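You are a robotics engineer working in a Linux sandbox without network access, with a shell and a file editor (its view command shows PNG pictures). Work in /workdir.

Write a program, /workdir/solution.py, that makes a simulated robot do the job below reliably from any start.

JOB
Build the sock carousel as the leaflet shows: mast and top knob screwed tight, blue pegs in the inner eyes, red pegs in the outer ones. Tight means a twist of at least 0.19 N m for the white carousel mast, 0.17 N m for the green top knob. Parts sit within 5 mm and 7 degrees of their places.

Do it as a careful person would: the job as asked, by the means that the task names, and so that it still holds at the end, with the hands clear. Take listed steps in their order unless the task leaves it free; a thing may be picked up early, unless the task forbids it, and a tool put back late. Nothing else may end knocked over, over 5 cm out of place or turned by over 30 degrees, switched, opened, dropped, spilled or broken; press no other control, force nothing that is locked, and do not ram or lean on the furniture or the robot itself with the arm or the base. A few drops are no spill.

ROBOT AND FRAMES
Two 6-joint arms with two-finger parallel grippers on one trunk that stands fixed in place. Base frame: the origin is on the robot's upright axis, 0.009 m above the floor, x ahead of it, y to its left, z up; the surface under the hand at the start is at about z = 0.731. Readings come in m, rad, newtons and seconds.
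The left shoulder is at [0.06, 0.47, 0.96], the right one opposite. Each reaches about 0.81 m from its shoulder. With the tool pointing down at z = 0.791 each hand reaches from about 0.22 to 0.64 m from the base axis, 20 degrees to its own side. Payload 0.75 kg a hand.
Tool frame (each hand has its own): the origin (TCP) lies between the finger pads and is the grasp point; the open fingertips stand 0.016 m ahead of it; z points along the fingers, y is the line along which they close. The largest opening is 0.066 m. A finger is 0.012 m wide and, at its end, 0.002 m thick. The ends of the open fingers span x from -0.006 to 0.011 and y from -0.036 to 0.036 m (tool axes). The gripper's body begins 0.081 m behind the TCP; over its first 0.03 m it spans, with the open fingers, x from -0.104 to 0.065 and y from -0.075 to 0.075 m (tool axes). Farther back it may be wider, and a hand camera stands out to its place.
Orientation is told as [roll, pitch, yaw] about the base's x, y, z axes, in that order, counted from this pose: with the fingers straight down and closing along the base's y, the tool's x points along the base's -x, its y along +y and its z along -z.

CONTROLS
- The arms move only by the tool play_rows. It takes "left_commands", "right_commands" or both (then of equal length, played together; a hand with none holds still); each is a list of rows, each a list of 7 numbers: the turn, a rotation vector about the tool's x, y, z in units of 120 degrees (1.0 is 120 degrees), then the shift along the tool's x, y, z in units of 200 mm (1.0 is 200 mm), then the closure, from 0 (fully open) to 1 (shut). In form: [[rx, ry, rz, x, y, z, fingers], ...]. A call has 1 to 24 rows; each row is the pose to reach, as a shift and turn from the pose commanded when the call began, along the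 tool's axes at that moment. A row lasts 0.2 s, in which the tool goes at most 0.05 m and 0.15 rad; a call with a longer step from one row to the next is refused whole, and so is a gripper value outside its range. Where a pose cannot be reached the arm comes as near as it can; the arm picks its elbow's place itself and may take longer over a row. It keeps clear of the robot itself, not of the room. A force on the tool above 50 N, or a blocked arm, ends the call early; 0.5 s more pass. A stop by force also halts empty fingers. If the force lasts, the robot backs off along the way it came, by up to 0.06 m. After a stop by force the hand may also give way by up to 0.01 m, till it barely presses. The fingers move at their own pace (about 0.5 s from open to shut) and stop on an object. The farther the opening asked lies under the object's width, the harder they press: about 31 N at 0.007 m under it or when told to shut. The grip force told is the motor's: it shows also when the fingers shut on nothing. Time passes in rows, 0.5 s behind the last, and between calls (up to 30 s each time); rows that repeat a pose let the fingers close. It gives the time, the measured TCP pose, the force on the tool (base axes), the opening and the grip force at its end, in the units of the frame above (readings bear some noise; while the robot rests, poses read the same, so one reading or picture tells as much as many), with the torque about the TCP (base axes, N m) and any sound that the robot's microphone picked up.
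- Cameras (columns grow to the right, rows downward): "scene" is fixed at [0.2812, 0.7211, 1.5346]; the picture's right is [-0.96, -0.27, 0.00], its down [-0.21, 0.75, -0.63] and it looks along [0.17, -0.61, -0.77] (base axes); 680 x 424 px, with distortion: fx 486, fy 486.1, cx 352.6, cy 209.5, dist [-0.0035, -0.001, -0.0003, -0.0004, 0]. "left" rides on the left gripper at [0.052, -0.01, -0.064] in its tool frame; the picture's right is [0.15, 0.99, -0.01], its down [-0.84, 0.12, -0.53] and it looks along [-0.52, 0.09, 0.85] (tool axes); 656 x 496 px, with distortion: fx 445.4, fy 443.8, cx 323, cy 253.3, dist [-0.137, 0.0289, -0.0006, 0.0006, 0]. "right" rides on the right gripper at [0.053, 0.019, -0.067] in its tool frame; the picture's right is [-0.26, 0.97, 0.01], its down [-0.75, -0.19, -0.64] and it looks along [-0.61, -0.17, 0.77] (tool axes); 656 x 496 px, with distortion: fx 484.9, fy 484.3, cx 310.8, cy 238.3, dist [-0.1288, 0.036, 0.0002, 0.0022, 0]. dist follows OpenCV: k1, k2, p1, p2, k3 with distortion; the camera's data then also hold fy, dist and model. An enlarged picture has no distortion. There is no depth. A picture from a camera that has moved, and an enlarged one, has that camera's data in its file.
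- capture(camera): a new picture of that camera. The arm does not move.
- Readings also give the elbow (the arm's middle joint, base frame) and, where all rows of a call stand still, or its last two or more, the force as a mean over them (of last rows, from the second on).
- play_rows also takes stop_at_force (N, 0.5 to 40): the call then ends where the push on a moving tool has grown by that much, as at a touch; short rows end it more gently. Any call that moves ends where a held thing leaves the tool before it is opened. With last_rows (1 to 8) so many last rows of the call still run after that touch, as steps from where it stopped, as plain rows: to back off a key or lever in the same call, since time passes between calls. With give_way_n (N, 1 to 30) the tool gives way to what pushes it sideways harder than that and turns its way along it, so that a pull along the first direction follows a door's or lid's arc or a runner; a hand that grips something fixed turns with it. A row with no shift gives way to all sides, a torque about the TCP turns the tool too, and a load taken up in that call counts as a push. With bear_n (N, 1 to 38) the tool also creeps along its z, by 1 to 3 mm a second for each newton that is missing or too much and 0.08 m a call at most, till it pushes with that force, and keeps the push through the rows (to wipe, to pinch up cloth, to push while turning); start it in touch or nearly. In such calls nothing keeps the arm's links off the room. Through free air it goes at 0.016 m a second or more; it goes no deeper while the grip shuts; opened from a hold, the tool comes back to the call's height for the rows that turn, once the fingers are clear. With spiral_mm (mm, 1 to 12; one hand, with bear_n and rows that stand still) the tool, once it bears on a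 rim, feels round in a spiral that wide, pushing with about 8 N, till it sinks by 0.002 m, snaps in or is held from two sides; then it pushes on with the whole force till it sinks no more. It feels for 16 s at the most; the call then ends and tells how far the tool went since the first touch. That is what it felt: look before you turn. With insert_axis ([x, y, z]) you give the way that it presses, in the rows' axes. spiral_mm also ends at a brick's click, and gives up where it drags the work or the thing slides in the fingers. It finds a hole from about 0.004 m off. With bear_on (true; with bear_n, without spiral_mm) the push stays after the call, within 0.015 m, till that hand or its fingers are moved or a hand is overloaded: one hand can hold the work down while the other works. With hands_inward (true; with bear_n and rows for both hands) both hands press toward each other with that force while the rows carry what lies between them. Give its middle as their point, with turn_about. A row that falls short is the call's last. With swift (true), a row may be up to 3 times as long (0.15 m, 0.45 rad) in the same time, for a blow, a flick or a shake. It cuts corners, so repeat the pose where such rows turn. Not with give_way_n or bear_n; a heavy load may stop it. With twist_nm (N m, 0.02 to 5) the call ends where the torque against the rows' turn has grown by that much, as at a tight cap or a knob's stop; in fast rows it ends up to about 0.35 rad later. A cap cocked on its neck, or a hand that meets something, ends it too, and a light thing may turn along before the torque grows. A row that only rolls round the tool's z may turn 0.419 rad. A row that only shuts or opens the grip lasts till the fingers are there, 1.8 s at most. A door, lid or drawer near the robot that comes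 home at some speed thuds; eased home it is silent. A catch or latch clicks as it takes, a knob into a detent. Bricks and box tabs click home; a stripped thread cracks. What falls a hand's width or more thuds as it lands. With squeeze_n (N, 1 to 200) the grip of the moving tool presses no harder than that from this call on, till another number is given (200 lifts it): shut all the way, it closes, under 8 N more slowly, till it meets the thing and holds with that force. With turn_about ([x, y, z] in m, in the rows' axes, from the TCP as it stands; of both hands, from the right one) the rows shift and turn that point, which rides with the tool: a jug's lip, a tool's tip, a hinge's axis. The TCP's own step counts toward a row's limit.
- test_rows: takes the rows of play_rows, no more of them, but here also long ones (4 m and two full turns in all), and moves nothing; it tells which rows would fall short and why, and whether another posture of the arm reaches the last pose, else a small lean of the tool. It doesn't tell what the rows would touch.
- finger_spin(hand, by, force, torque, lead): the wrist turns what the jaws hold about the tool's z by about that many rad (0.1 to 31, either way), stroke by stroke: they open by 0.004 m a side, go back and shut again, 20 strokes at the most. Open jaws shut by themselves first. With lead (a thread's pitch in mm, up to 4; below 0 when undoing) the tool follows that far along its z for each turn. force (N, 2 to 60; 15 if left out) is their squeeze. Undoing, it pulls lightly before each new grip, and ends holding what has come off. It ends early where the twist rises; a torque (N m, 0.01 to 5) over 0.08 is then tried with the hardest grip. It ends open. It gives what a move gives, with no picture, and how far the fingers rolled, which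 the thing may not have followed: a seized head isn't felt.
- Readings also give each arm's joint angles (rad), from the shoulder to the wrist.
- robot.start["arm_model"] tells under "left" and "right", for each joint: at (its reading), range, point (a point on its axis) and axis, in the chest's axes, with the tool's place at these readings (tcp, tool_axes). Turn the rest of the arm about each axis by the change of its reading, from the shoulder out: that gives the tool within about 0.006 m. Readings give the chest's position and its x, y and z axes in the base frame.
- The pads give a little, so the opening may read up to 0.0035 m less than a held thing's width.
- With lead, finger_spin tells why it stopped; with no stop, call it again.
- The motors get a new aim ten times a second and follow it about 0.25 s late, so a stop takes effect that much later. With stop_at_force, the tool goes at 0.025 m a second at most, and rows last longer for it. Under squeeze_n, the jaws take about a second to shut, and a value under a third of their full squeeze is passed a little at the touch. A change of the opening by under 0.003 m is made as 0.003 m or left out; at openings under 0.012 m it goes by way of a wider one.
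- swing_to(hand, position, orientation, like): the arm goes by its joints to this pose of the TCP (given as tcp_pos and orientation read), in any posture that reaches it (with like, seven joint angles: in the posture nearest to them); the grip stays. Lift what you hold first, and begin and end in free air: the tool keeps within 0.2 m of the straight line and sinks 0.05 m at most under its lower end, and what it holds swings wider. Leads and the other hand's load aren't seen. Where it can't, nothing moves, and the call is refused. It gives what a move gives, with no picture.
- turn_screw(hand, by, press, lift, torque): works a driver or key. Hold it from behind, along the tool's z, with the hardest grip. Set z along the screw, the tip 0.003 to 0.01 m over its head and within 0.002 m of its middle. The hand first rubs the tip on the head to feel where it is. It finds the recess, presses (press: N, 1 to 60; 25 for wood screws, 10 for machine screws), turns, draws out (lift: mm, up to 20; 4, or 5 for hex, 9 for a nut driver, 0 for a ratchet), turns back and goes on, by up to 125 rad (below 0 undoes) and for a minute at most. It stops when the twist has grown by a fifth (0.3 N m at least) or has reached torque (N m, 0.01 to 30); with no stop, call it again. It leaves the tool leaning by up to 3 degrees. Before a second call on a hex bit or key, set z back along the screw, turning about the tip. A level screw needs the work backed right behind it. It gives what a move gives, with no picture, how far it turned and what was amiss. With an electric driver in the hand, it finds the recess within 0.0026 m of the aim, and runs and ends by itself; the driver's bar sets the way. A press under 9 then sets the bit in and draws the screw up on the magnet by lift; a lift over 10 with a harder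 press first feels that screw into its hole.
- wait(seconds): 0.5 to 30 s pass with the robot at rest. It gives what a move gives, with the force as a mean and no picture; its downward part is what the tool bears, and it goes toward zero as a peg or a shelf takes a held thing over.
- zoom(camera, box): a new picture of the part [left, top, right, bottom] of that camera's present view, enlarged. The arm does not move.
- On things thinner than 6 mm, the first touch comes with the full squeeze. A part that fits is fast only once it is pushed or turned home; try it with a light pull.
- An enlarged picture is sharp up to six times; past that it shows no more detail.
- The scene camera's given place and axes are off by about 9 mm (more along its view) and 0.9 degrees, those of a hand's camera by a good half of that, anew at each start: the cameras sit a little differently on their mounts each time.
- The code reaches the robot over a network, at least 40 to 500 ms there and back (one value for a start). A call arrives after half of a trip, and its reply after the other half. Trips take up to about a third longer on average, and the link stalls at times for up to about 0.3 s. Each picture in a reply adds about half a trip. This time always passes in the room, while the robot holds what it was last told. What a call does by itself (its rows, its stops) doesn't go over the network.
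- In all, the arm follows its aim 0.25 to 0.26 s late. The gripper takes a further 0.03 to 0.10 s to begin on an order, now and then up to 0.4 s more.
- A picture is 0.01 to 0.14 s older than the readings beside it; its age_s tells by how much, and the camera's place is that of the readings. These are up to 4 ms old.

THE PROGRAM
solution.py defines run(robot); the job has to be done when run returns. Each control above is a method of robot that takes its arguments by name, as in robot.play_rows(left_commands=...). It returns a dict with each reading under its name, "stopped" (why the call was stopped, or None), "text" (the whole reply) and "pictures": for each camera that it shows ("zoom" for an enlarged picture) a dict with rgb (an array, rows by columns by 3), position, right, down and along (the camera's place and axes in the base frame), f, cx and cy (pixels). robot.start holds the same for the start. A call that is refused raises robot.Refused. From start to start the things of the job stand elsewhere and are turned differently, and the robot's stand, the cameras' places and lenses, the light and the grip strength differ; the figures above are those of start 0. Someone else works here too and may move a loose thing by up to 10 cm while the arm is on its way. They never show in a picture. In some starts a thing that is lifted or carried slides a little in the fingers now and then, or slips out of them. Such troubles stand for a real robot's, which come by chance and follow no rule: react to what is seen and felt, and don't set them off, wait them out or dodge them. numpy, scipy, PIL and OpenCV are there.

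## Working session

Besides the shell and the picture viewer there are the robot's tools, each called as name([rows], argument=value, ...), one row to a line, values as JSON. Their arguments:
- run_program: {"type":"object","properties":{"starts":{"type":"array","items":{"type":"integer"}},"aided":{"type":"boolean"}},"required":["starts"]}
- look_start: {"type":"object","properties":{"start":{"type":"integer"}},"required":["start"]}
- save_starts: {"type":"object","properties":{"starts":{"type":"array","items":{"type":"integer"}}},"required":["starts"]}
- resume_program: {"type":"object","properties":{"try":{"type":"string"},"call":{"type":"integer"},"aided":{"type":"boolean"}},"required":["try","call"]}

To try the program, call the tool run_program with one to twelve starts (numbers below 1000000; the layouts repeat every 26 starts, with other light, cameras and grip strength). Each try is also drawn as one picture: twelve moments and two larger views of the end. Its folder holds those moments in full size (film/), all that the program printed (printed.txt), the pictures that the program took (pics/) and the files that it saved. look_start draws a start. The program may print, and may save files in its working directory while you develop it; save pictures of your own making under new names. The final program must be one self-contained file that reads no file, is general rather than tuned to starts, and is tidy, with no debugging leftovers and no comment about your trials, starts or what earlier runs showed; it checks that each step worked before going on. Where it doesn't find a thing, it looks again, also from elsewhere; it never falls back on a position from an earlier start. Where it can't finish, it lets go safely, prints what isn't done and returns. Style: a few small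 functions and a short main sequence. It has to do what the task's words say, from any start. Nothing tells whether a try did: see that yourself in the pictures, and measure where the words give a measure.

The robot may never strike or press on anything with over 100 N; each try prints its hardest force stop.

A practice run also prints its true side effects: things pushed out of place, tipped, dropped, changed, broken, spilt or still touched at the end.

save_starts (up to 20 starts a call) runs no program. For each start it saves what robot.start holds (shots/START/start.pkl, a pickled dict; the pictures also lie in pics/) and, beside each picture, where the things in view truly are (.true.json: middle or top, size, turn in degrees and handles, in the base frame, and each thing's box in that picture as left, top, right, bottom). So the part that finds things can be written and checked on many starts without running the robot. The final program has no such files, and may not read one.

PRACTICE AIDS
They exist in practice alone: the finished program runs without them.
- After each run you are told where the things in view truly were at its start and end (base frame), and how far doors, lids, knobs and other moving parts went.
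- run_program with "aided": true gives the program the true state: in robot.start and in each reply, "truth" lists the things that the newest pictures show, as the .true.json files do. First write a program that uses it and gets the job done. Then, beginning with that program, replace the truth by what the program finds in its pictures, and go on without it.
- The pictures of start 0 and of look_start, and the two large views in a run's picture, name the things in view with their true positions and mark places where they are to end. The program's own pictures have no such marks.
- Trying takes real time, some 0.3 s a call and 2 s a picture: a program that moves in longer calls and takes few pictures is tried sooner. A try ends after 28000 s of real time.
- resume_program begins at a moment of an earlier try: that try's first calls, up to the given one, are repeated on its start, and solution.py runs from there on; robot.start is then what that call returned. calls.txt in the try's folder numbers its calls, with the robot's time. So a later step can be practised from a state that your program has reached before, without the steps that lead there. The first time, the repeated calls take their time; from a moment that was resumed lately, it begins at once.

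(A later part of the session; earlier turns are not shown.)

run_program(starts=[13,14,15,16,17,18,19,20,21,22,23,24])

```text
start 13: the program ran to its end; ended at 2726 s after 1448 calls; force stops 0; side effects: none; picture: runs/045_start13/film.png
truly, at the start (base frame, m): weighted carousel foot middle [0.427, 0.046, 0.769], turned -55.0 degrees; black thrust collar middle [0.516, 0.27, 0.755], turned -47.0 degrees; green square hub middle [0.576, -0.13, 0.764], turned -68.0 degrees; white carousel arm middle [0.284, 0.287, 0.765], turned 92.0 degrees; blue swivel peg middle [0.382, -0.14, 0.788], turned -79.0 degrees; red swivel peg middle [0.473, -0.168, 0.788], turned 103.0 degrees; white carousel arm middle [0.336, 0.293, 0.765], turned 91.0 degrees; blue swivel peg middle [0.49, -0.256, 0.788], turned 22.0 degrees; red swivel peg middle [0.408, -0.272, 0.788], turned -78.0 degrees; white carousel arm middle [0.374, 0.281, 0.767], turned 91.0 degrees; blue swivel peg middle [0.474, -0.102, 0.784], turned 17.0 degrees; red swivel peg middle [0.482, -0.212, 0.788], turned -79.0 degrees; white carousel arm middle [0.425, 0.305, 0.767], turned 110.0 degrees; blue swivel peg middle [0.391, -0.184, 0.788], turned -90.0 degrees; red swivel peg middle [0.399, -0.228, 0.788], turned -75.0 degrees; white carousel mast middle [0.524, -0.314, 0.762], turned -179.0 degrees
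truly, at the end (base frame, m): weighted carousel foot middle [0.308, 0.045, 0.769], turned -57.0 degrees; green square hub middle [0.308, 0.045, 0.927], turned 97.0 degrees; white carousel arm middle [0.317, -0.027, 0.932], turned -83.0 degrees; blue swivel peg middle [0.299, 0.116, 0.926], turned -97.0 degrees; red swivel peg middle [0.323, -0.074, 0.924], turned 122.0 degrees; white carousel arm middle [0.38, 0.054, 0.932], turned 7.0 degrees; blue swivel peg middle [0.238, 0.037, 0.925], turned 27.0 degrees; red swivel peg middle [0.293, 0.165, 0.924], turned -79.0 degrees; white carousel arm middle [0.299, 0.117, 0.932], turned 97.0 degrees; blue swivel peg middle [0.378, 0.054, 0.925], turned 129.0 degrees; red swivel peg middle [0.427, 0.06, 0.923], turned 23.0 degrees; white carousel arm middle [0.236, 0.036, 0.932], turned -173.0 degrees; blue swivel peg middle [0.316, -0.025, 0.925], turned 21.0 degrees; red swivel peg middle [0.189, 0.031, 0.923], turned -65.0 degrees; white carousel mast middle [0.308, 0.045, 0.869], turned 175.0 degrees; green top knob middle [0.308, 0.045, 0.961], turned 61.0 degrees
Setback (red pegs): the carousel is not where it was
The carousel is built.

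start 14: the program ran to its end; ended at 2169 s after 1287 calls; force stops 0; side effects: none; picture: runs/045_start14/film.png
truly, at the start (base frame, m): weighted carousel foot middle [0.508, -0.095, 0.757], turned 88.0 degrees; black thrust collar middle [0.572, 0.155, 0.742], turned 39.0 degrees; green square hub middle [0.59, 0.233, 0.752], turned -122.0 degrees; white carousel arm middle [0.353, 0.243, 0.751], turned 100.0 degrees; blue swivel peg middle [0.339, -0.315, 0.774], turned 52.0 degrees; red swivel peg middle [0.405, -0.344, 0.775], turned 47.0 degrees; white carousel arm middle [0.414, 0.233, 0.752], turned 76.0 degrees; blue swivel peg middle [0.449, -0.278, 0.778], turned -127.0 degrees; red swivel peg middle [0.471, -0.323, 0.778], turned -10.0 degrees; white carousel arm middle [0.465, 0.187, 0.755], turned 100.0 degrees; blue swivel peg middle [0.409, -0.408, 0.778], turned -64.0 degrees; red swivel peg middle [0.43, -0.453, 0.778], turned -148.0 degrees; white carousel arm middle [0.507, 0.218, 0.752], turned 87.0 degrees; blue swivel peg middle [0.493, -0.368, 0.778], turned -108.0 degrees; red swivel peg middle [0.514, -0.412, 0.778], turned -64.0 degrees; white carousel mast middle [0.482, -0.441, 0.837], turned -160.0 degrees
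truly, at the end (base frame, m): weighted carousel foot middle [0.383, -0.077, 0.757], turned 80.0 degrees; green square hub middle [0.383, -0.077, 0.932], turned -107.0 degrees; white carousel arm middle [0.407, 0.0, 0.938], turned 73.0 degrees; blue swivel peg middle [0.407, -0.002, 0.931], turned 27.0 degrees; red swivel peg middle [0.51, -0.116, 0.929], turned 110.0 degrees; white carousel arm middle [0.46, -0.101, 0.938], turned -17.0 degrees; blue swivel peg middle [0.359, -0.151, 0.931], turned -2.0 degrees; red swivel peg middle [0.256, -0.037, 0.929], turned -130.0 degrees; white carousel arm middle [0.359, -0.154, 0.938], turned -107.0 degrees; blue swivel peg middle [0.308, -0.053, 0.931], turned -161.0 degrees; red swivel peg middle [0.423, 0.05, 0.929], turned -179.0 degrees; white carousel arm middle [0.306, -0.053, 0.938], turned 163.0 degrees; blue swivel peg middle [0.458, -0.1, 0.93], turned 14.0 degrees; red swivel peg middle [0.344, -0.203, 0.928], turned -15.0 degrees; white carousel mast middle [0.383, -0.077, 0.868], turned 27.0 degrees; green top knob middle [0.383, -0.077, 0.971], turned 12.0 degrees
The carousel is built.

start 15: the program ran to its end; ended at 2381 s after 1425 calls; force stops 0; side effects: none; picture: runs/045_start15/film.png
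truly, at the start (base frame, m): weighted carousel foot middle [0.462, 0.088, 0.763], turned -12.0 degrees; black thrust collar middle [0.526, 0.328, 0.749], turned 5.0 degrees; green square hub middle [0.54, 0.406, 0.758], turned 110.0 degrees; white carousel arm middle [0.335, 0.38, 0.761], turned -91.0 degrees; blue swivel peg middle [0.431, -0.196, 0.783], turned 144.0 degrees; red swivel peg middle [0.427, -0.104, 0.783], turned -86.0 degrees; white carousel arm middle [0.383, 0.378, 0.761], turned -91.0 degrees; blue swivel peg middle [0.361, -0.141, 0.78], turned 70.0 degrees; red swivel peg middle [0.315, -0.111, 0.779], turned -143.0 degrees; white carousel arm middle [0.431, 0.377, 0.761], turned -91.0 degrees; blue swivel peg middle [0.429, -0.15, 0.783], turned -104.0 degrees; red swivel peg middle [0.345, -0.2, 0.783], turned 65.0 degrees; white carousel arm middle [0.473, 0.364, 0.761], turned -76.0 degrees; blue swivel peg middle [0.347, -0.246, 0.783], turned 63.0 degrees; red swivel peg middle [0.433, -0.242, 0.783], turned 5.0 degrees; white carousel mast middle [0.524, -0.306, 0.756], turned 177.0 degrees
truly, at the end (base frame, m): weighted carousel foot middle [0.32, 0.098, 0.763], turned -10.0 degrees; green square hub middle [0.319, 0.098, 0.926], turned 28.0 degrees; white carousel arm middle [0.253, 0.063, 0.931], turned -152.0 degrees; blue swivel peg middle [0.255, 0.064, 0.924], turned 164.0 degrees; red swivel peg middle [0.211, 0.04, 0.922], turned 44.0 degrees; white carousel arm middle [0.385, 0.133, 0.931], turned 28.0 degrees; blue swivel peg middle [0.353, 0.034, 0.924], turned 101.0 degrees; red swivel peg middle [0.261, 0.206, 0.922], turned -62.0 degrees; white carousel arm middle [0.284, 0.163, 0.931], turned 118.0 degrees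; blue swivel peg middle [0.384, 0.132, 0.924], turned -132.0 degrees; red swivel peg middle [0.377, -0.011, 0.922], turned -145.0 degrees; white carousel arm middle [0.354, 0.032, 0.931], turned -62.0 degrees; blue swivel peg middle [0.285, 0.162, 0.924], turned 92.0 degrees; red swivel peg middle [0.429, 0.156, 0.923], turned 172.0 degrees; white carousel mast middle [0.32, 0.098, 0.867], turned 150.0 degrees; green top knob middle [0.32, 0.098, 0.961], turned -61.0 degrees
Setback (red pegs): a part is not where it was
The carousel is built.

start 16: the program ran to its end; ended at 2428 s after 1455 calls; force stops 0; side effects: none; picture: runs/045_start16/film.png
truly, at the start (base frame, m): weighted carousel foot middle [0.453, 0.009, 0.753], turned -100.0 degrees; black thrust collar middle [0.529, 0.231, 0.739], turned -168.0 degrees; green square hub middle [0.534, 0.324, 0.748], turned 71.0 degrees; white carousel arm middle [0.322, 0.266, 0.751], turned -81.0 degrees; blue swivel peg middle [0.392, -0.182, 0.773], turned 39.0 degrees; red swivel peg middle [0.424, -0.317, 0.773], turned 21.0 degrees; white carousel arm middle [0.371, 0.273, 0.749], turned 99.0 degrees; blue swivel peg middle [0.403, -0.227, 0.773], turned 177.0 degrees; red swivel peg middle [0.487, -0.207, 0.773], turned -157.0 degrees; white carousel arm middle [0.418, 0.281, 0.749], turned 100.0 degrees; blue swivel peg middle [0.414, -0.272, 0.773], turned 25.0 degrees; red swivel peg middle [0.476, -0.162, 0.773], turned -168.0 degrees; white carousel arm middle [0.458, 0.28, 0.75], turned 88.0 degrees; blue swivel peg middle [0.498, -0.252, 0.773], turned -62.0 degrees; red swivel peg middle [0.508, -0.297, 0.773], turned -77.0 degrees; white carousel mast middle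 [0.607, -0.257, 0.827], turned 138.0 degrees
truly, at the end (base frame, m): weighted carousel foot middle [0.33, 0.068, 0.753], turned -106.0 degrees; green square hub middle [0.33, 0.068, 0.915], turned -167.0 degrees; white carousel arm middle [0.257, 0.052, 0.92], turned -167.0 degrees; blue swivel peg middle [0.314, 0.139, 0.914], turned -133.0 degrees; red swivel peg middle [0.209, 0.042, 0.912], turned 163.0 degrees; white carousel arm middle [0.403, 0.085, 0.92], turned 13.0 degrees; blue swivel peg middle [0.401, 0.085, 0.914], turned 37.0 degrees; red swivel peg middle [0.303, 0.188, 0.912], turned 43.0 degrees; white carousel arm middle [0.314, 0.141, 0.92], turned 103.0 degrees; blue swivel peg middle [0.346, -0.003, 0.914], turned -14.0 degrees; red swivel peg middle [0.357, -0.052, 0.912], turned -175.0 degrees; white carousel arm middle [0.346, -0.004, 0.92], turned -77.0 degrees; blue swivel peg middle [0.259, 0.053, 0.914], turned 67.0 degrees; red swivel peg middle [0.45, 0.096, 0.912], turned 30.0 degrees; white carousel mast middle [0.33, 0.068, 0.856], turned 90.0 degrees; green top knob middle [0.33, 0.068, 0.951], turned 59.0 degrees
Setback (green hub): a part is not where it was
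Setback (red pegs): the part slipped out of the fingers
The carousel is built.

start 17: the program ran to its end; ended at 2051 s after 1235 calls; force stops 0; side effects: none; picture: runs/045_start17/film.png
truly, at the start (base frame, m): weighted carousel foot middle [0.494, 0.05, 0.772], turned -172.0 degrees; black thrust collar middle [0.584, 0.198, 0.758], turned 34.0 degrees; green square hub middle [0.612, 0.279, 0.767], turned 144.0 degrees; white carousel arm middle [0.394, 0.319, 0.77], turned -105.0 degrees; blue swivel peg middle [0.348, -0.295, 0.793], turned -130.0 degrees; red swivel peg middle [0.275, -0.221, 0.793], turned -73.0 degrees; white carousel arm middle [0.436, 0.312, 0.768], turned 68.0 degrees; blue swivel peg middle [0.29, -0.175, 0.793], turned -159.0 degrees; red swivel peg middle [0.377, -0.202, 0.793], turned -105.0 degrees; white carousel arm middle [0.498, 0.303, 0.768], turned 74.0 degrees; blue swivel peg middle [0.391, -0.155, 0.793], turned -69.0 degrees; red swivel peg middle [0.363, -0.248, 0.793], turned 81.0 degrees; white carousel arm middle [0.54, 0.293, 0.767], turned 79.0 degrees; blue swivel peg middle [0.261, -0.268, 0.793], turned -17.0 degrees; red swivel peg middle [0.304, -0.128, 0.793], turned 32.0 degrees; white carousel mast middle [0.267, -0.352, 0.765], turned 57.0 degrees
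truly, at the end (base frame, m): weighted carousel foot middle [0.332, 0.065, 0.772], turned -176.0 degrees; green square hub middle [0.332, 0.065, 0.944], turned -26.0 degrees; white carousel arm middle [0.367, 0.136, 0.949], turned 64.0 degrees; blue swivel peg middle [0.402, 0.031, 0.943], turned -1.0 degrees; red swivel peg middle [0.275, -0.053, 0.941], turned -101.0 degrees; white carousel arm middle [0.403, 0.03, 0.949], turned -26.0 degrees; blue swivel peg middle [0.366, 0.135, 0.943], turned 72.0 degrees; red swivel peg middle [0.389, 0.182, 0.94], turned 81.0 degrees; white carousel arm middle [0.298, -0.006, 0.949], turned -116.0 degrees; blue swivel peg middle [0.263, 0.098, 0.942], turned -160.0 degrees; red swivel peg middle [0.45, 0.008, 0.94], turned -164.0 degrees; white carousel arm middle [0.261, 0.099, 0.949], turned 154.0 degrees; blue swivel peg middle [0.298, -0.004, 0.943], turned -10.0 degrees; red swivel peg middle [0.214, 0.121, 0.941], turned -66.0 degrees; white carousel mast middle [0.332, 0.065, 0.882], turned -150.0 degrees; green top knob middle [0.332, 0.065, 0.982], turned -22.0 degrees
The carousel is built.

start 18: the program ran to its end; ended at 2083 s after 1000 calls; force stops 0; side effects: none; picture: runs/045_start18/film.png
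truly, at the start (base frame, m): weighted carousel foot middle [0.503, 0.107, 0.755], turned 165.0 degrees; black thrust collar middle [0.539, 0.316, 0.74], turned 21.0 degrees; green square hub middle [0.494, 0.435, 0.75], turned 114.0 degrees; white carousel arm middle [0.302, 0.299, 0.753], turned 109.0 degrees; blue swivel peg middle [0.423, -0.155, 0.776], turned -66.0 degrees; red swivel peg middle [0.507, -0.118, 0.776], turned -66.0 degrees; white carousel arm middle [0.338, 0.351, 0.749], turned 95.0 degrees; blue swivel peg middle [0.431, -0.224, 0.772], turned -98.0 degrees; red swivel peg middle [0.527, -0.163, 0.776], turned -66.0 degrees; white carousel arm middle [0.396, 0.345, 0.751], turned 114.0 degrees; blue swivel peg middle [0.463, -0.245, 0.776], turned -66.0 degrees; red swivel peg middle [0.547, -0.208, 0.776], turned -66.0 degrees; white carousel arm middle [0.446, 0.345, 0.753], turned 112.0 degrees; blue swivel peg middle [0.539, -0.258, 0.772], turned -34.0 degrees; red swivel peg middle [0.483, -0.29, 0.776], turned 127.0 degrees; white carousel mast middle [0.621, -0.298, 0.747], turned -160.0 degrees
truly, at the end (base frame, m): weighted carousel foot middle [0.366, 0.067, 0.755], turned 169.0 degrees; green square hub middle [0.366, 0.067, 0.927], turned 85.0 degrees; white carousel arm middle [0.374, 0.146, 0.933], turned 85.0 degrees; blue swivel peg middle [0.423, -0.155, 0.776], turned -66.0 degrees; red swivel peg middle [0.507, -0.118, 0.776], turned -66.0 degrees; white carousel arm middle [0.359, -0.012, 0.933], turned -95.0 degrees; blue swivel peg middle [0.431, -0.224, 0.772], turned -98.0 degrees; red swivel peg middle [0.527, -0.163, 0.776], turned -66.0 degrees; white carousel arm middle [0.288, 0.074, 0.933], turned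 175.0 degrees; red swivel peg middle [0.547, -0.208, 0.776], turned -66.0 degrees; white carousel arm middle [0.445, 0.06, 0.933], turned -5.0 degrees; blue swivel peg middle [0.539, -0.258, 0.772], turned -34.0 degrees; red swivel peg middle [0.483, -0.29, 0.776], turned 127.0 degrees; white carousel mast middle [0.366, 0.067, 0.864], turned 126.0 degrees; green top knob middle [0.597, -0.102, 0.747], turned -114.0 degrees; carousel arm tray middle [0.413, 0.348, 0.746], turned -77.0 degrees
Setback (green knob): no hand can get at the part
Setback (green knob): no hand can get at the part
Setback (green knob): no hand can get at the part
Setback (green knob): no hand can get at the part
Setback (green knob): no hand can get at the part
Setback (green knob): no hand can get at the part
Setback (green knob): no hand can get at the part
Giving up: no hand can get at the part. Not done: green knob, blue pegs, red pegs, the last check of tightness.

start 19: the program ran to its end; ended at 2336 s after 1217 calls; force stops 0; side effects: none; picture: runs/045_start19/film.png
truly, at the start (base frame, m): weighted carousel foot middle [0.372, 0.031, 0.759], turned -70.0 degrees; black thrust collar middle [0.494, 0.257, 0.746], turned -146.0 degrees; green square hub middle [0.485, 0.348, 0.755], turned 129.0 degrees; white carousel arm middle [0.28, 0.32, 0.757], turned -93.0 degrees; blue swivel peg middle [0.25, -0.134, 0.778], turned -92.0 degrees; red swivel peg middle [0.334, -0.137, 0.778], turned 0.0 degrees; white carousel arm middle [0.326, 0.317, 0.757], turned -93.0 degrees; blue swivel peg middle [0.249, -0.179, 0.778], turned -92.0 degrees; red swivel peg middle [0.246, -0.267, 0.778], turned -154.0 degrees; white carousel arm middle [0.372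, 0.315, 0.757], turned -93.0 degrees; blue swivel peg middle [0.248, -0.223, 0.778], turned -92.0 degrees; red swivel peg middle [0.331, -0.226, 0.778], turned 0.0 degrees; white carousel arm middle [0.433, 0.246, 0.749], turned -105.0 degrees; blue swivel peg middle [0.355, -0.168, 0.775], turned -102.0 degrees; red swivel peg middle [0.307, -0.287, 0.775], turned -34.0 degrees; white carousel mast middle [0.409, -0.276, 0.831], turned -24.0 degrees
truly, at the end (base frame, m): weighted carousel foot middle [0.306, 0.047, 0.759], turned -69.0 degrees; green square hub middle [0.306, 0.046, 0.916], turned 77.0 degrees; white carousel arm middle [0.236, 0.062, 0.921], turned 167.0 degrees; blue swivel peg middle [0.322, 0.115, 0.914], turned -154.0 degrees; red swivel peg middle [0.28, -0.069, 0.912], turned 3.0 degrees; white carousel arm middle [0.322, 0.116, 0.921], turned 77.0 degrees; blue swivel peg middle [0.238, 0.062, 0.914], turned -148.0 degrees; red swivel peg middle [0.333, 0.162, 0.913], turned 115.0 degrees; white carousel arm middle [0.376, 0.03, 0.921], turned -13.0 degrees; blue swivel peg middle [0.374, 0.031, 0.914], turned 130.0 degrees; red swivel peg middle [0.423, 0.019, 0.913], turned -126.0 degrees; white carousel arm middle [0.29, -0.024, 0.921], turned -103.0 degrees; blue swivel peg middle [0.291, -0.022, 0.914], turned -107.0 degrees; red swivel peg middle [0.19, 0.073, 0.913], turned 149.0 degrees; white carousel mast middle [0.306, 0.047, 0.859], turned 21.0 degrees; green top knob middle [0.306, 0.047, 0.95], turned -170.0 degrees
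The carousel is built.

start 20: the program ran to its end; ended at 2956 s after 1569 calls; force stops 0; side effects: none; picture: runs/045_start20/film.png
truly, at the start (base frame, m): weighted carousel foot middle [0.494, 0.19, 0.763], turned 156.0 degrees; black thrust collar middle [0.524, 0.322, 0.749], turned 98.0 degrees; green square hub middle [0.544, 0.421, 0.759], turned 169.0 degrees; white carousel arm middle [0.328, 0.442, 0.758], turned 91.0 degrees; blue swivel peg middle [0.46, -0.14, 0.784], turned 36.0 degrees; red swivel peg middle [0.353, -0.17, 0.78], turned -6.0 degrees; white carousel arm middle [0.391, 0.476, 0.754], turned 85.0 degrees; blue swivel peg middle [0.429, -0.091, 0.78], turned 15.0 degrees; red swivel peg middle [0.365, -0.106, 0.784], turned -158.0 degrees; white carousel arm middle [0.427, 0.391, 0.762], turned 79.0 degrees; blue swivel peg middle [0.446, -0.046, 0.784], turned 132.0 degrees; red swivel peg middle [0.358, -0.059, 0.784], turned 58.0 degrees; white carousel arm middle [0.472, 0.388, 0.762], turned 70.0 degrees; blue swivel peg middle [0.379, -0.2, 0.784], turned -82.0 degrees; red swivel peg middle [0.467, -0.187, 0.784], turned 135.0 degrees; white carousel mast middle [0.54, -0.247, 0.756], turned -9.0 degrees
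truly, at the end (base frame, m): weighted carousel foot middle [0.346, 0.072, 0.763], turned 154.0 degrees; green square hub middle [0.346, 0.072, 0.931], turned 157.0 degrees; white carousel arm middle [0.417, 0.042, 0.936], turned -23.0 degrees; blue swivel peg middle [0.317, 0.003, 0.929], turned 35.0 degrees; red swivel peg middle [0.395, 0.189, 0.927], turned 167.0 degrees; white carousel arm middle [0.275, 0.102, 0.936], turned 157.0 degrees; blue swivel peg middle [0.375, 0.14, 0.929], turned -126.0 degrees; red swivel peg middle [0.463, 0.023, 0.927], turned 57.0 degrees; white carousel arm middle [0.376, 0.143, 0.936], turned 67.0 degrees; blue swivel peg middle [0.415, 0.043, 0.929], turned 82.0 degrees; red swivel peg middle [0.297, -0.045, 0.927], turned -9.0 degrees; white carousel arm middle [0.316, 0.001, 0.936], turned -113.0 degrees; blue swivel peg middle [0.277, 0.101, 0.93], turned -166.0 degrees; red swivel peg middle [0.229, 0.121, 0.928], turned -131.0 degrees; green top knob middle [0.346, 0.072, 0.968], turned 95.0 degrees; carousel arm tray middle [0.452, 0.403, 0.755], turned -99.0 degrees
Setback (white mast): the part slipped out of the fingers
Setback (white mast): the fingers did not close on the part
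The carousel is built.

start 21: the program ran to its end; ended at 2503 s after 1322 calls; force stops 0; side effects: none; picture: runs/045_start21/film.png
truly, at the start (base frame, m): weighted carousel foot middle [0.457, 0.054, 0.771], turned 94.0 degrees; black thrust collar middle [0.565, 0.263, 0.756], turned 67.0 degrees; green square hub middle [0.509, 0.348, 0.766], turned -161.0 degrees; white carousel arm middle [0.312, 0.285, 0.767], turned 104.0 degrees; blue swivel peg middle [0.352, -0.135, 0.793], turned -83.0 degrees; red swivel peg middle [0.364, -0.235, 0.793], turned 8.0 degrees; white carousel arm middle [0.351, 0.301, 0.769], turned -81.0 degrees; blue swivel peg middle [0.446, -0.123, 0.793], turned -129.0 degrees; red swivel peg middle [0.458, -0.223, 0.793], turned 127.0 degrees; white carousel arm middle [0.403, 0.31, 0.769], turned -80.0 degrees; blue swivel peg middle [0.358, -0.185, 0.793], turned -180.0 degrees; red swivel peg middle [0.37, -0.285, 0.793], turned 164.0 degrees; white carousel arm middle [0.455, 0.319, 0.769], turned -80.0 degrees; blue swivel peg middle [0.452, -0.173, 0.793], turned -96.0 degrees; red swivel peg middle [0.464, -0.273, 0.793], turned -83.0 degrees; white carousel mast middle [0.421, -0.334, 0.763], turned 5.0 degrees
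truly, at the end (base frame, m): weighted carousel foot middle [0.328, 0.053, 0.771], turned 98.0 degrees; green square hub middle [0.328, 0.054, 0.949], turned 165.0 degrees; white carousel arm middle [0.407, 0.033, 0.954], turned -15.0 degrees; blue swivel peg middle [0.251, 0.074, 0.947], turned 87.0 degrees; red swivel peg middle [0.362, 0.184, 0.945], turned -138.0 degrees; white carousel arm middle [0.349, 0.133, 0.954], turned 75.0 degrees; blue swivel peg middle [0.308, -0.023, 0.947], turned -44.0 degrees; red swivel peg middle [0.458, 0.019, 0.945], turned -77.0 degrees; white carousel arm middle [0.249, 0.075, 0.954], turned 165.0 degrees; blue swivel peg middle [0.404, 0.033, 0.947], turned -68.0 degrees; red swivel peg middle [0.294, -0.077, 0.945], turned -159.0 degrees; white carousel arm middle [0.307, -0.025, 0.954], turned -105.0 degrees; blue swivel peg middle [0.348, 0.13, 0.947], turned -92.0 degrees; red swivel peg middle [0.197, 0.088, 0.945], turned -166.0 degrees; white carousel mast middle [0.328, 0.053, 0.884], turned 76.0 degrees; green top knob middle [0.328, 0.054, 0.988], turned 11.0 degrees
The carousel is built.

start 22: the program ran to its end; ended at 2783 s after 1521 calls; force stops 0; side effects: none; picture: runs/045_start22/film.png
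truly, at the start (base frame, m): weighted carousel foot middle [0.535, 0.074, 0.756], turned -46.0 degrees; black thrust collar middle [0.512, 0.255, 0.74], turned 148.0 degrees; green square hub middle [0.414, 0.458, 0.746], turned 1.0 degrees; white carousel arm middle [0.271, 0.293, 0.753], turned -83.0 degrees; blue swivel peg middle [0.407, -0.133, 0.777], turned -79.0 degrees; red swivel peg middle [0.5, -0.114, 0.777], turned 152.0 degrees; white carousel arm middle [0.323, 0.299, 0.753], turned -83.0 degrees; blue swivel peg middle [0.416, -0.183, 0.777], turned -112.0 degrees; red swivel peg middle [0.51, -0.164, 0.777], turned -8.0 degrees; white carousel arm middle [0.375, 0.295, 0.753], turned 95.0 degrees; blue swivel peg middle [0.426, -0.233, 0.777], turned -106.0 degrees; red swivel peg middle [0.52, -0.214, 0.777], turned 129.0 degrees; white carousel arm middle [0.426, 0.285, 0.753], turned 101.0 degrees; blue swivel peg middle [0.436, -0.283, 0.777], turned -79.0 degrees; red swivel peg middle [0.53, -0.264, 0.777], turned -89.0 degrees; white carousel mast middle [0.505, -0.329, 0.748], turned 114.0 degrees
truly, at the end (base frame, m): weighted carousel foot middle [0.352, 0.077, 0.756], turned -43.0 degrees; green square hub middle [0.352, 0.076, 0.935], turned -167.0 degrees; white carousel arm middle [0.334, 0.157, 0.941], turned 103.0 degrees; blue swivel peg middle [0.43, 0.094, 0.933], turned 30.0 degrees; red swivel peg middle [0.381, -0.054, 0.933], turned 126.0 degrees; white carousel arm middle [0.37, -0.004, 0.941], turned -77.0 degrees; blue swivel peg middle [0.369, -0.003, 0.934], turned 128.0 degrees; red swivel peg middle [0.219, 0.046, 0.932], turned -105.0 degrees; white carousel arm middle [0.272, 0.058, 0.941], turned -167.0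 degrees; blue swivel peg middle [0.334, 0.155, 0.934], turned 117.0 degrees; red swivel peg middle [0.322, 0.211, 0.932], turned -152.0 degrees; white carousel arm middle [0.432, 0.094, 0.941], turned 13.0 degrees; blue swivel peg middle [0.274, 0.059, 0.933], turned -52.0 degrees; red swivel peg middle [0.485, 0.106, 0.932], turned 55.0 degrees; white carousel mast middle [0.352, 0.077, 0.87], turned -14.0 degrees; green top knob middle [0.352, 0.077, 0.974], turned -46.0 degrees
Setback (white mast): the carousel is not where it was
The carousel is built.

start 23: the program ran to its end; ended at 1580 s after 754 calls; force stops 1, the hardest at 50 N; side effects: sc tray arms tipped; sc arm1 on the floor; shower leaflet was pushed out of place; hand pump leaflet was pushed out of place; sc arm4 is still touched; sc tray arms was pushed out of place; picture: runs/045_start23/film.png
truly, at the start (base frame, m): weighted carousel foot middle [0.478, 0.058, 0.763], turned -134.0 degrees; black thrust collar middle [0.543, 0.275, 0.747], turned 141.0 degrees; green square hub middle [0.456, 0.464, 0.758], turned -4.0 degrees; white carousel arm middle [0.329, 0.328, 0.76], turned 88.0 degrees; blue swivel peg middle [0.382, -0.216, 0.785], turned 131.0 degrees; red swivel peg middle [0.394, -0.113, 0.785], turned -96.0 degrees; white carousel arm middle [0.395, 0.359, 0.758], turned 86.0 degrees; blue swivel peg middle [0.388, -0.165, 0.785], turned -81.0 degrees; red swivel peg middle [0.292, -0.154, 0.785], turned -97.0 degrees; white carousel arm middle [0.436, 0.339, 0.759], turned 84.0 degrees; blue swivel peg middle [0.286, -0.205, 0.785], turned 97.0 degrees; red swivel peg middle [0.28, -0.257, 0.785], turned -89.0 degrees; white carousel arm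 middle [0.49, 0.365, 0.757], turned 68.0 degrees; blue swivel peg middle [0.297, -0.103, 0.785], turned -94.0 degrees; red swivel peg middle [0.377, -0.268, 0.785], turned -96.0 degrees; white carousel mast middle [0.473, -0.335, 0.755], turned 176.0 degrees
truly, at the end (base frame, m): weighted carousel foot middle [0.259, 0.089, 0.763], turned -178.0 degrees; black thrust collar middle [0.26, 0.089, 0.925], turned 141.0 degrees; green square hub middle [0.54, -0.15, 0.778], turned 10.0 degrees; blue swivel peg middle [0.383, -0.217, 0.785], turned 131.0 degrees; red swivel peg middle [0.394, -0.114, 0.785], turned -88.0 degrees; white carousel arm middle [0.425, -0.056, 0.754], turned -87.0 degrees; blue swivel peg middle [0.389, -0.165, 0.785], turned -82.0 degrees; red swivel peg middle [0.293, -0.154, 0.785], turned -97.0 degrees; blue swivel peg middle [0.287, -0.206, 0.785], turned 97.0 degrees; red swivel peg middle [0.281, -0.257, 0.785], turned -89.0 degrees; white carousel arm middle [0.16, 0.008, 0.83], turned -11.0 degrees; blue swivel peg middle [0.299, -0.103, 0.785], turned -94.0 degrees; white carousel mast middle [0.259, 0.089, 0.879], turned 130.0 degrees; green top knob middle [0.498, -0.146, 0.755], turned -32.0 degrees
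Setback (green hub): the right arm was stopped: stopped in row 14 (right hand): the arm was blocked (hand on something outside); the commanded pose is now the measured one
Setback (green hub): a part is not where it was
Setback (green hub): the left arm was stopped: stopped in row 6 (left hand): the force on the tool passed its limit at 50 N (the readings are from after the stop); the commanded pose is now the measured one
Setback (green hub): no hand can get at the part
Setback (green hub): no hand can get at the part
Setback (green hub): no hand can get at the part
Setback (green hub): a part is not where it seemed to be
Giving up: a part is not where it seemed to be. Not done: green hub, white arms, green knob, blue pegs, red pegs, the last check of tightness.

start 24: the program ran to its end; ended at 3504 s after 1794 calls; force stops 0; side effects: none; picture: runs/045_start24/film.png
truly, at the start (base frame, m): weighted carousel foot middle [0.373, 0.058, 0.759], turned 33.0 degrees; black thrust collar middle [0.527, 0.296, 0.743], turned 53.0 degrees; green square hub middle [0.494, 0.395, 0.754], turned -64.0 degrees; white carousel arm middle [0.265, 0.327, 0.757], turned -82.0 degrees; blue swivel peg middle [0.332, -0.116, 0.781], turned 29.0 degrees; red swivel peg middle [0.345, -0.166, 0.781], turned -144.0 degrees; white carousel arm middle [0.318, 0.317, 0.757], turned 112.0 degrees; blue swivel peg middle [0.426, -0.092, 0.781], turned 93.0 degrees; red swivel peg middle [0.438, -0.142, 0.781], turned 55.0 degrees; white carousel arm middle [0.374, 0.361, 0.753], turned 88.0 degrees; blue swivel peg middle [0.358, -0.215, 0.781], turned 111.0 degrees; red swivel peg middle [0.451, -0.191, 0.781], turned 71.0 degrees; white carousel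 arm middle [0.416, 0.347, 0.755], turned 87.0 degrees; blue swivel peg middle [0.371, -0.265, 0.781], turned 144.0 degrees; red swivel peg middle [0.464, -0.241, 0.781], turned 95.0 degrees; white carousel mast middle [0.515, -0.238, 0.842], turned -83.0 degrees
truly, at the end (base frame, m): weighted carousel foot middle [0.304, 0.055, 0.759], turned 30.0 degrees; green square hub middle [0.304, 0.055, 0.94], turned -162.0 degrees; white carousel arm middle [0.33, -0.024, 0.945], turned -72.0 degrees; blue swivel peg middle [0.329, -0.022, 0.938], turned 162.0 degrees; red swivel peg middle [0.347, -0.075, 0.936], turned -122.0 degrees; white carousel arm middle [0.225, 0.029, 0.945], turned -162.0 degrees; blue swivel peg middle [0.279, 0.133, 0.938], turned 4.0 degrees; red swivel peg middle [0.173, 0.012, 0.936], turned -136.0 degrees; white carousel arm middle [0.279, 0.134, 0.945], turned 108.0 degrees; blue swivel peg middle [0.382, 0.081, 0.938], turned 140.0 degrees; red swivel peg middle [0.262, 0.186, 0.936], turned -43.0 degrees; white carousel arm middle [0.383, 0.081, 0.945], turned 18.0 degrees; blue swivel peg middle [0.226, 0.03, 0.939], turned 166.0 degrees; red swivel peg middle [0.434, 0.098, 0.936], turned -103.0 degrees; white carousel mast middle [0.304, 0.055, 0.874], turned 102.0 degrees; green top knob middle [0.304, 0.055, 0.98], turned 9.0 degrees
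Setback (green knob): the part did not stay in its seat
Setback (green knob): no hand can get at the part
Setback (green knob): no hand can get at the part
Setback (green knob): no hand can get at the part
Setback (green knob): no hand can get at the part
The carousel is built.
```

```bash
cd /workdir; wc -l src/*; ls runs | tail -30
```

```text
  130 src/10_geometry.py
   68 src/20_picture.py
  132 src/30_shapes.py
   44 src/32_parts.py
   46 src/33_job.py
   97 src/35_fit.py
   93 src/40_calibrate.py
  170 src/45_find.py
  139 src/50_hand.py
  149 src/55_bench.py
  178 src/60_stock.py
  178 src/65_plan.py
  324 src/70_act.py
   86 src/90_main.py
 1834 total
041_start9
042_start27
042_start28
042_start29
042_start30
042_start32
042_start35
042_start55
042_start64
043_start27
043_start30
043_start32
043_start59
043_start60
043_start62
043_start63
043_start81
044_start63
045_start13
045_start14
045_start15
045_start16
045_start17
045_start18
045_start19
045_start20
045_start21
045_start22
045_start23
045_start24
```

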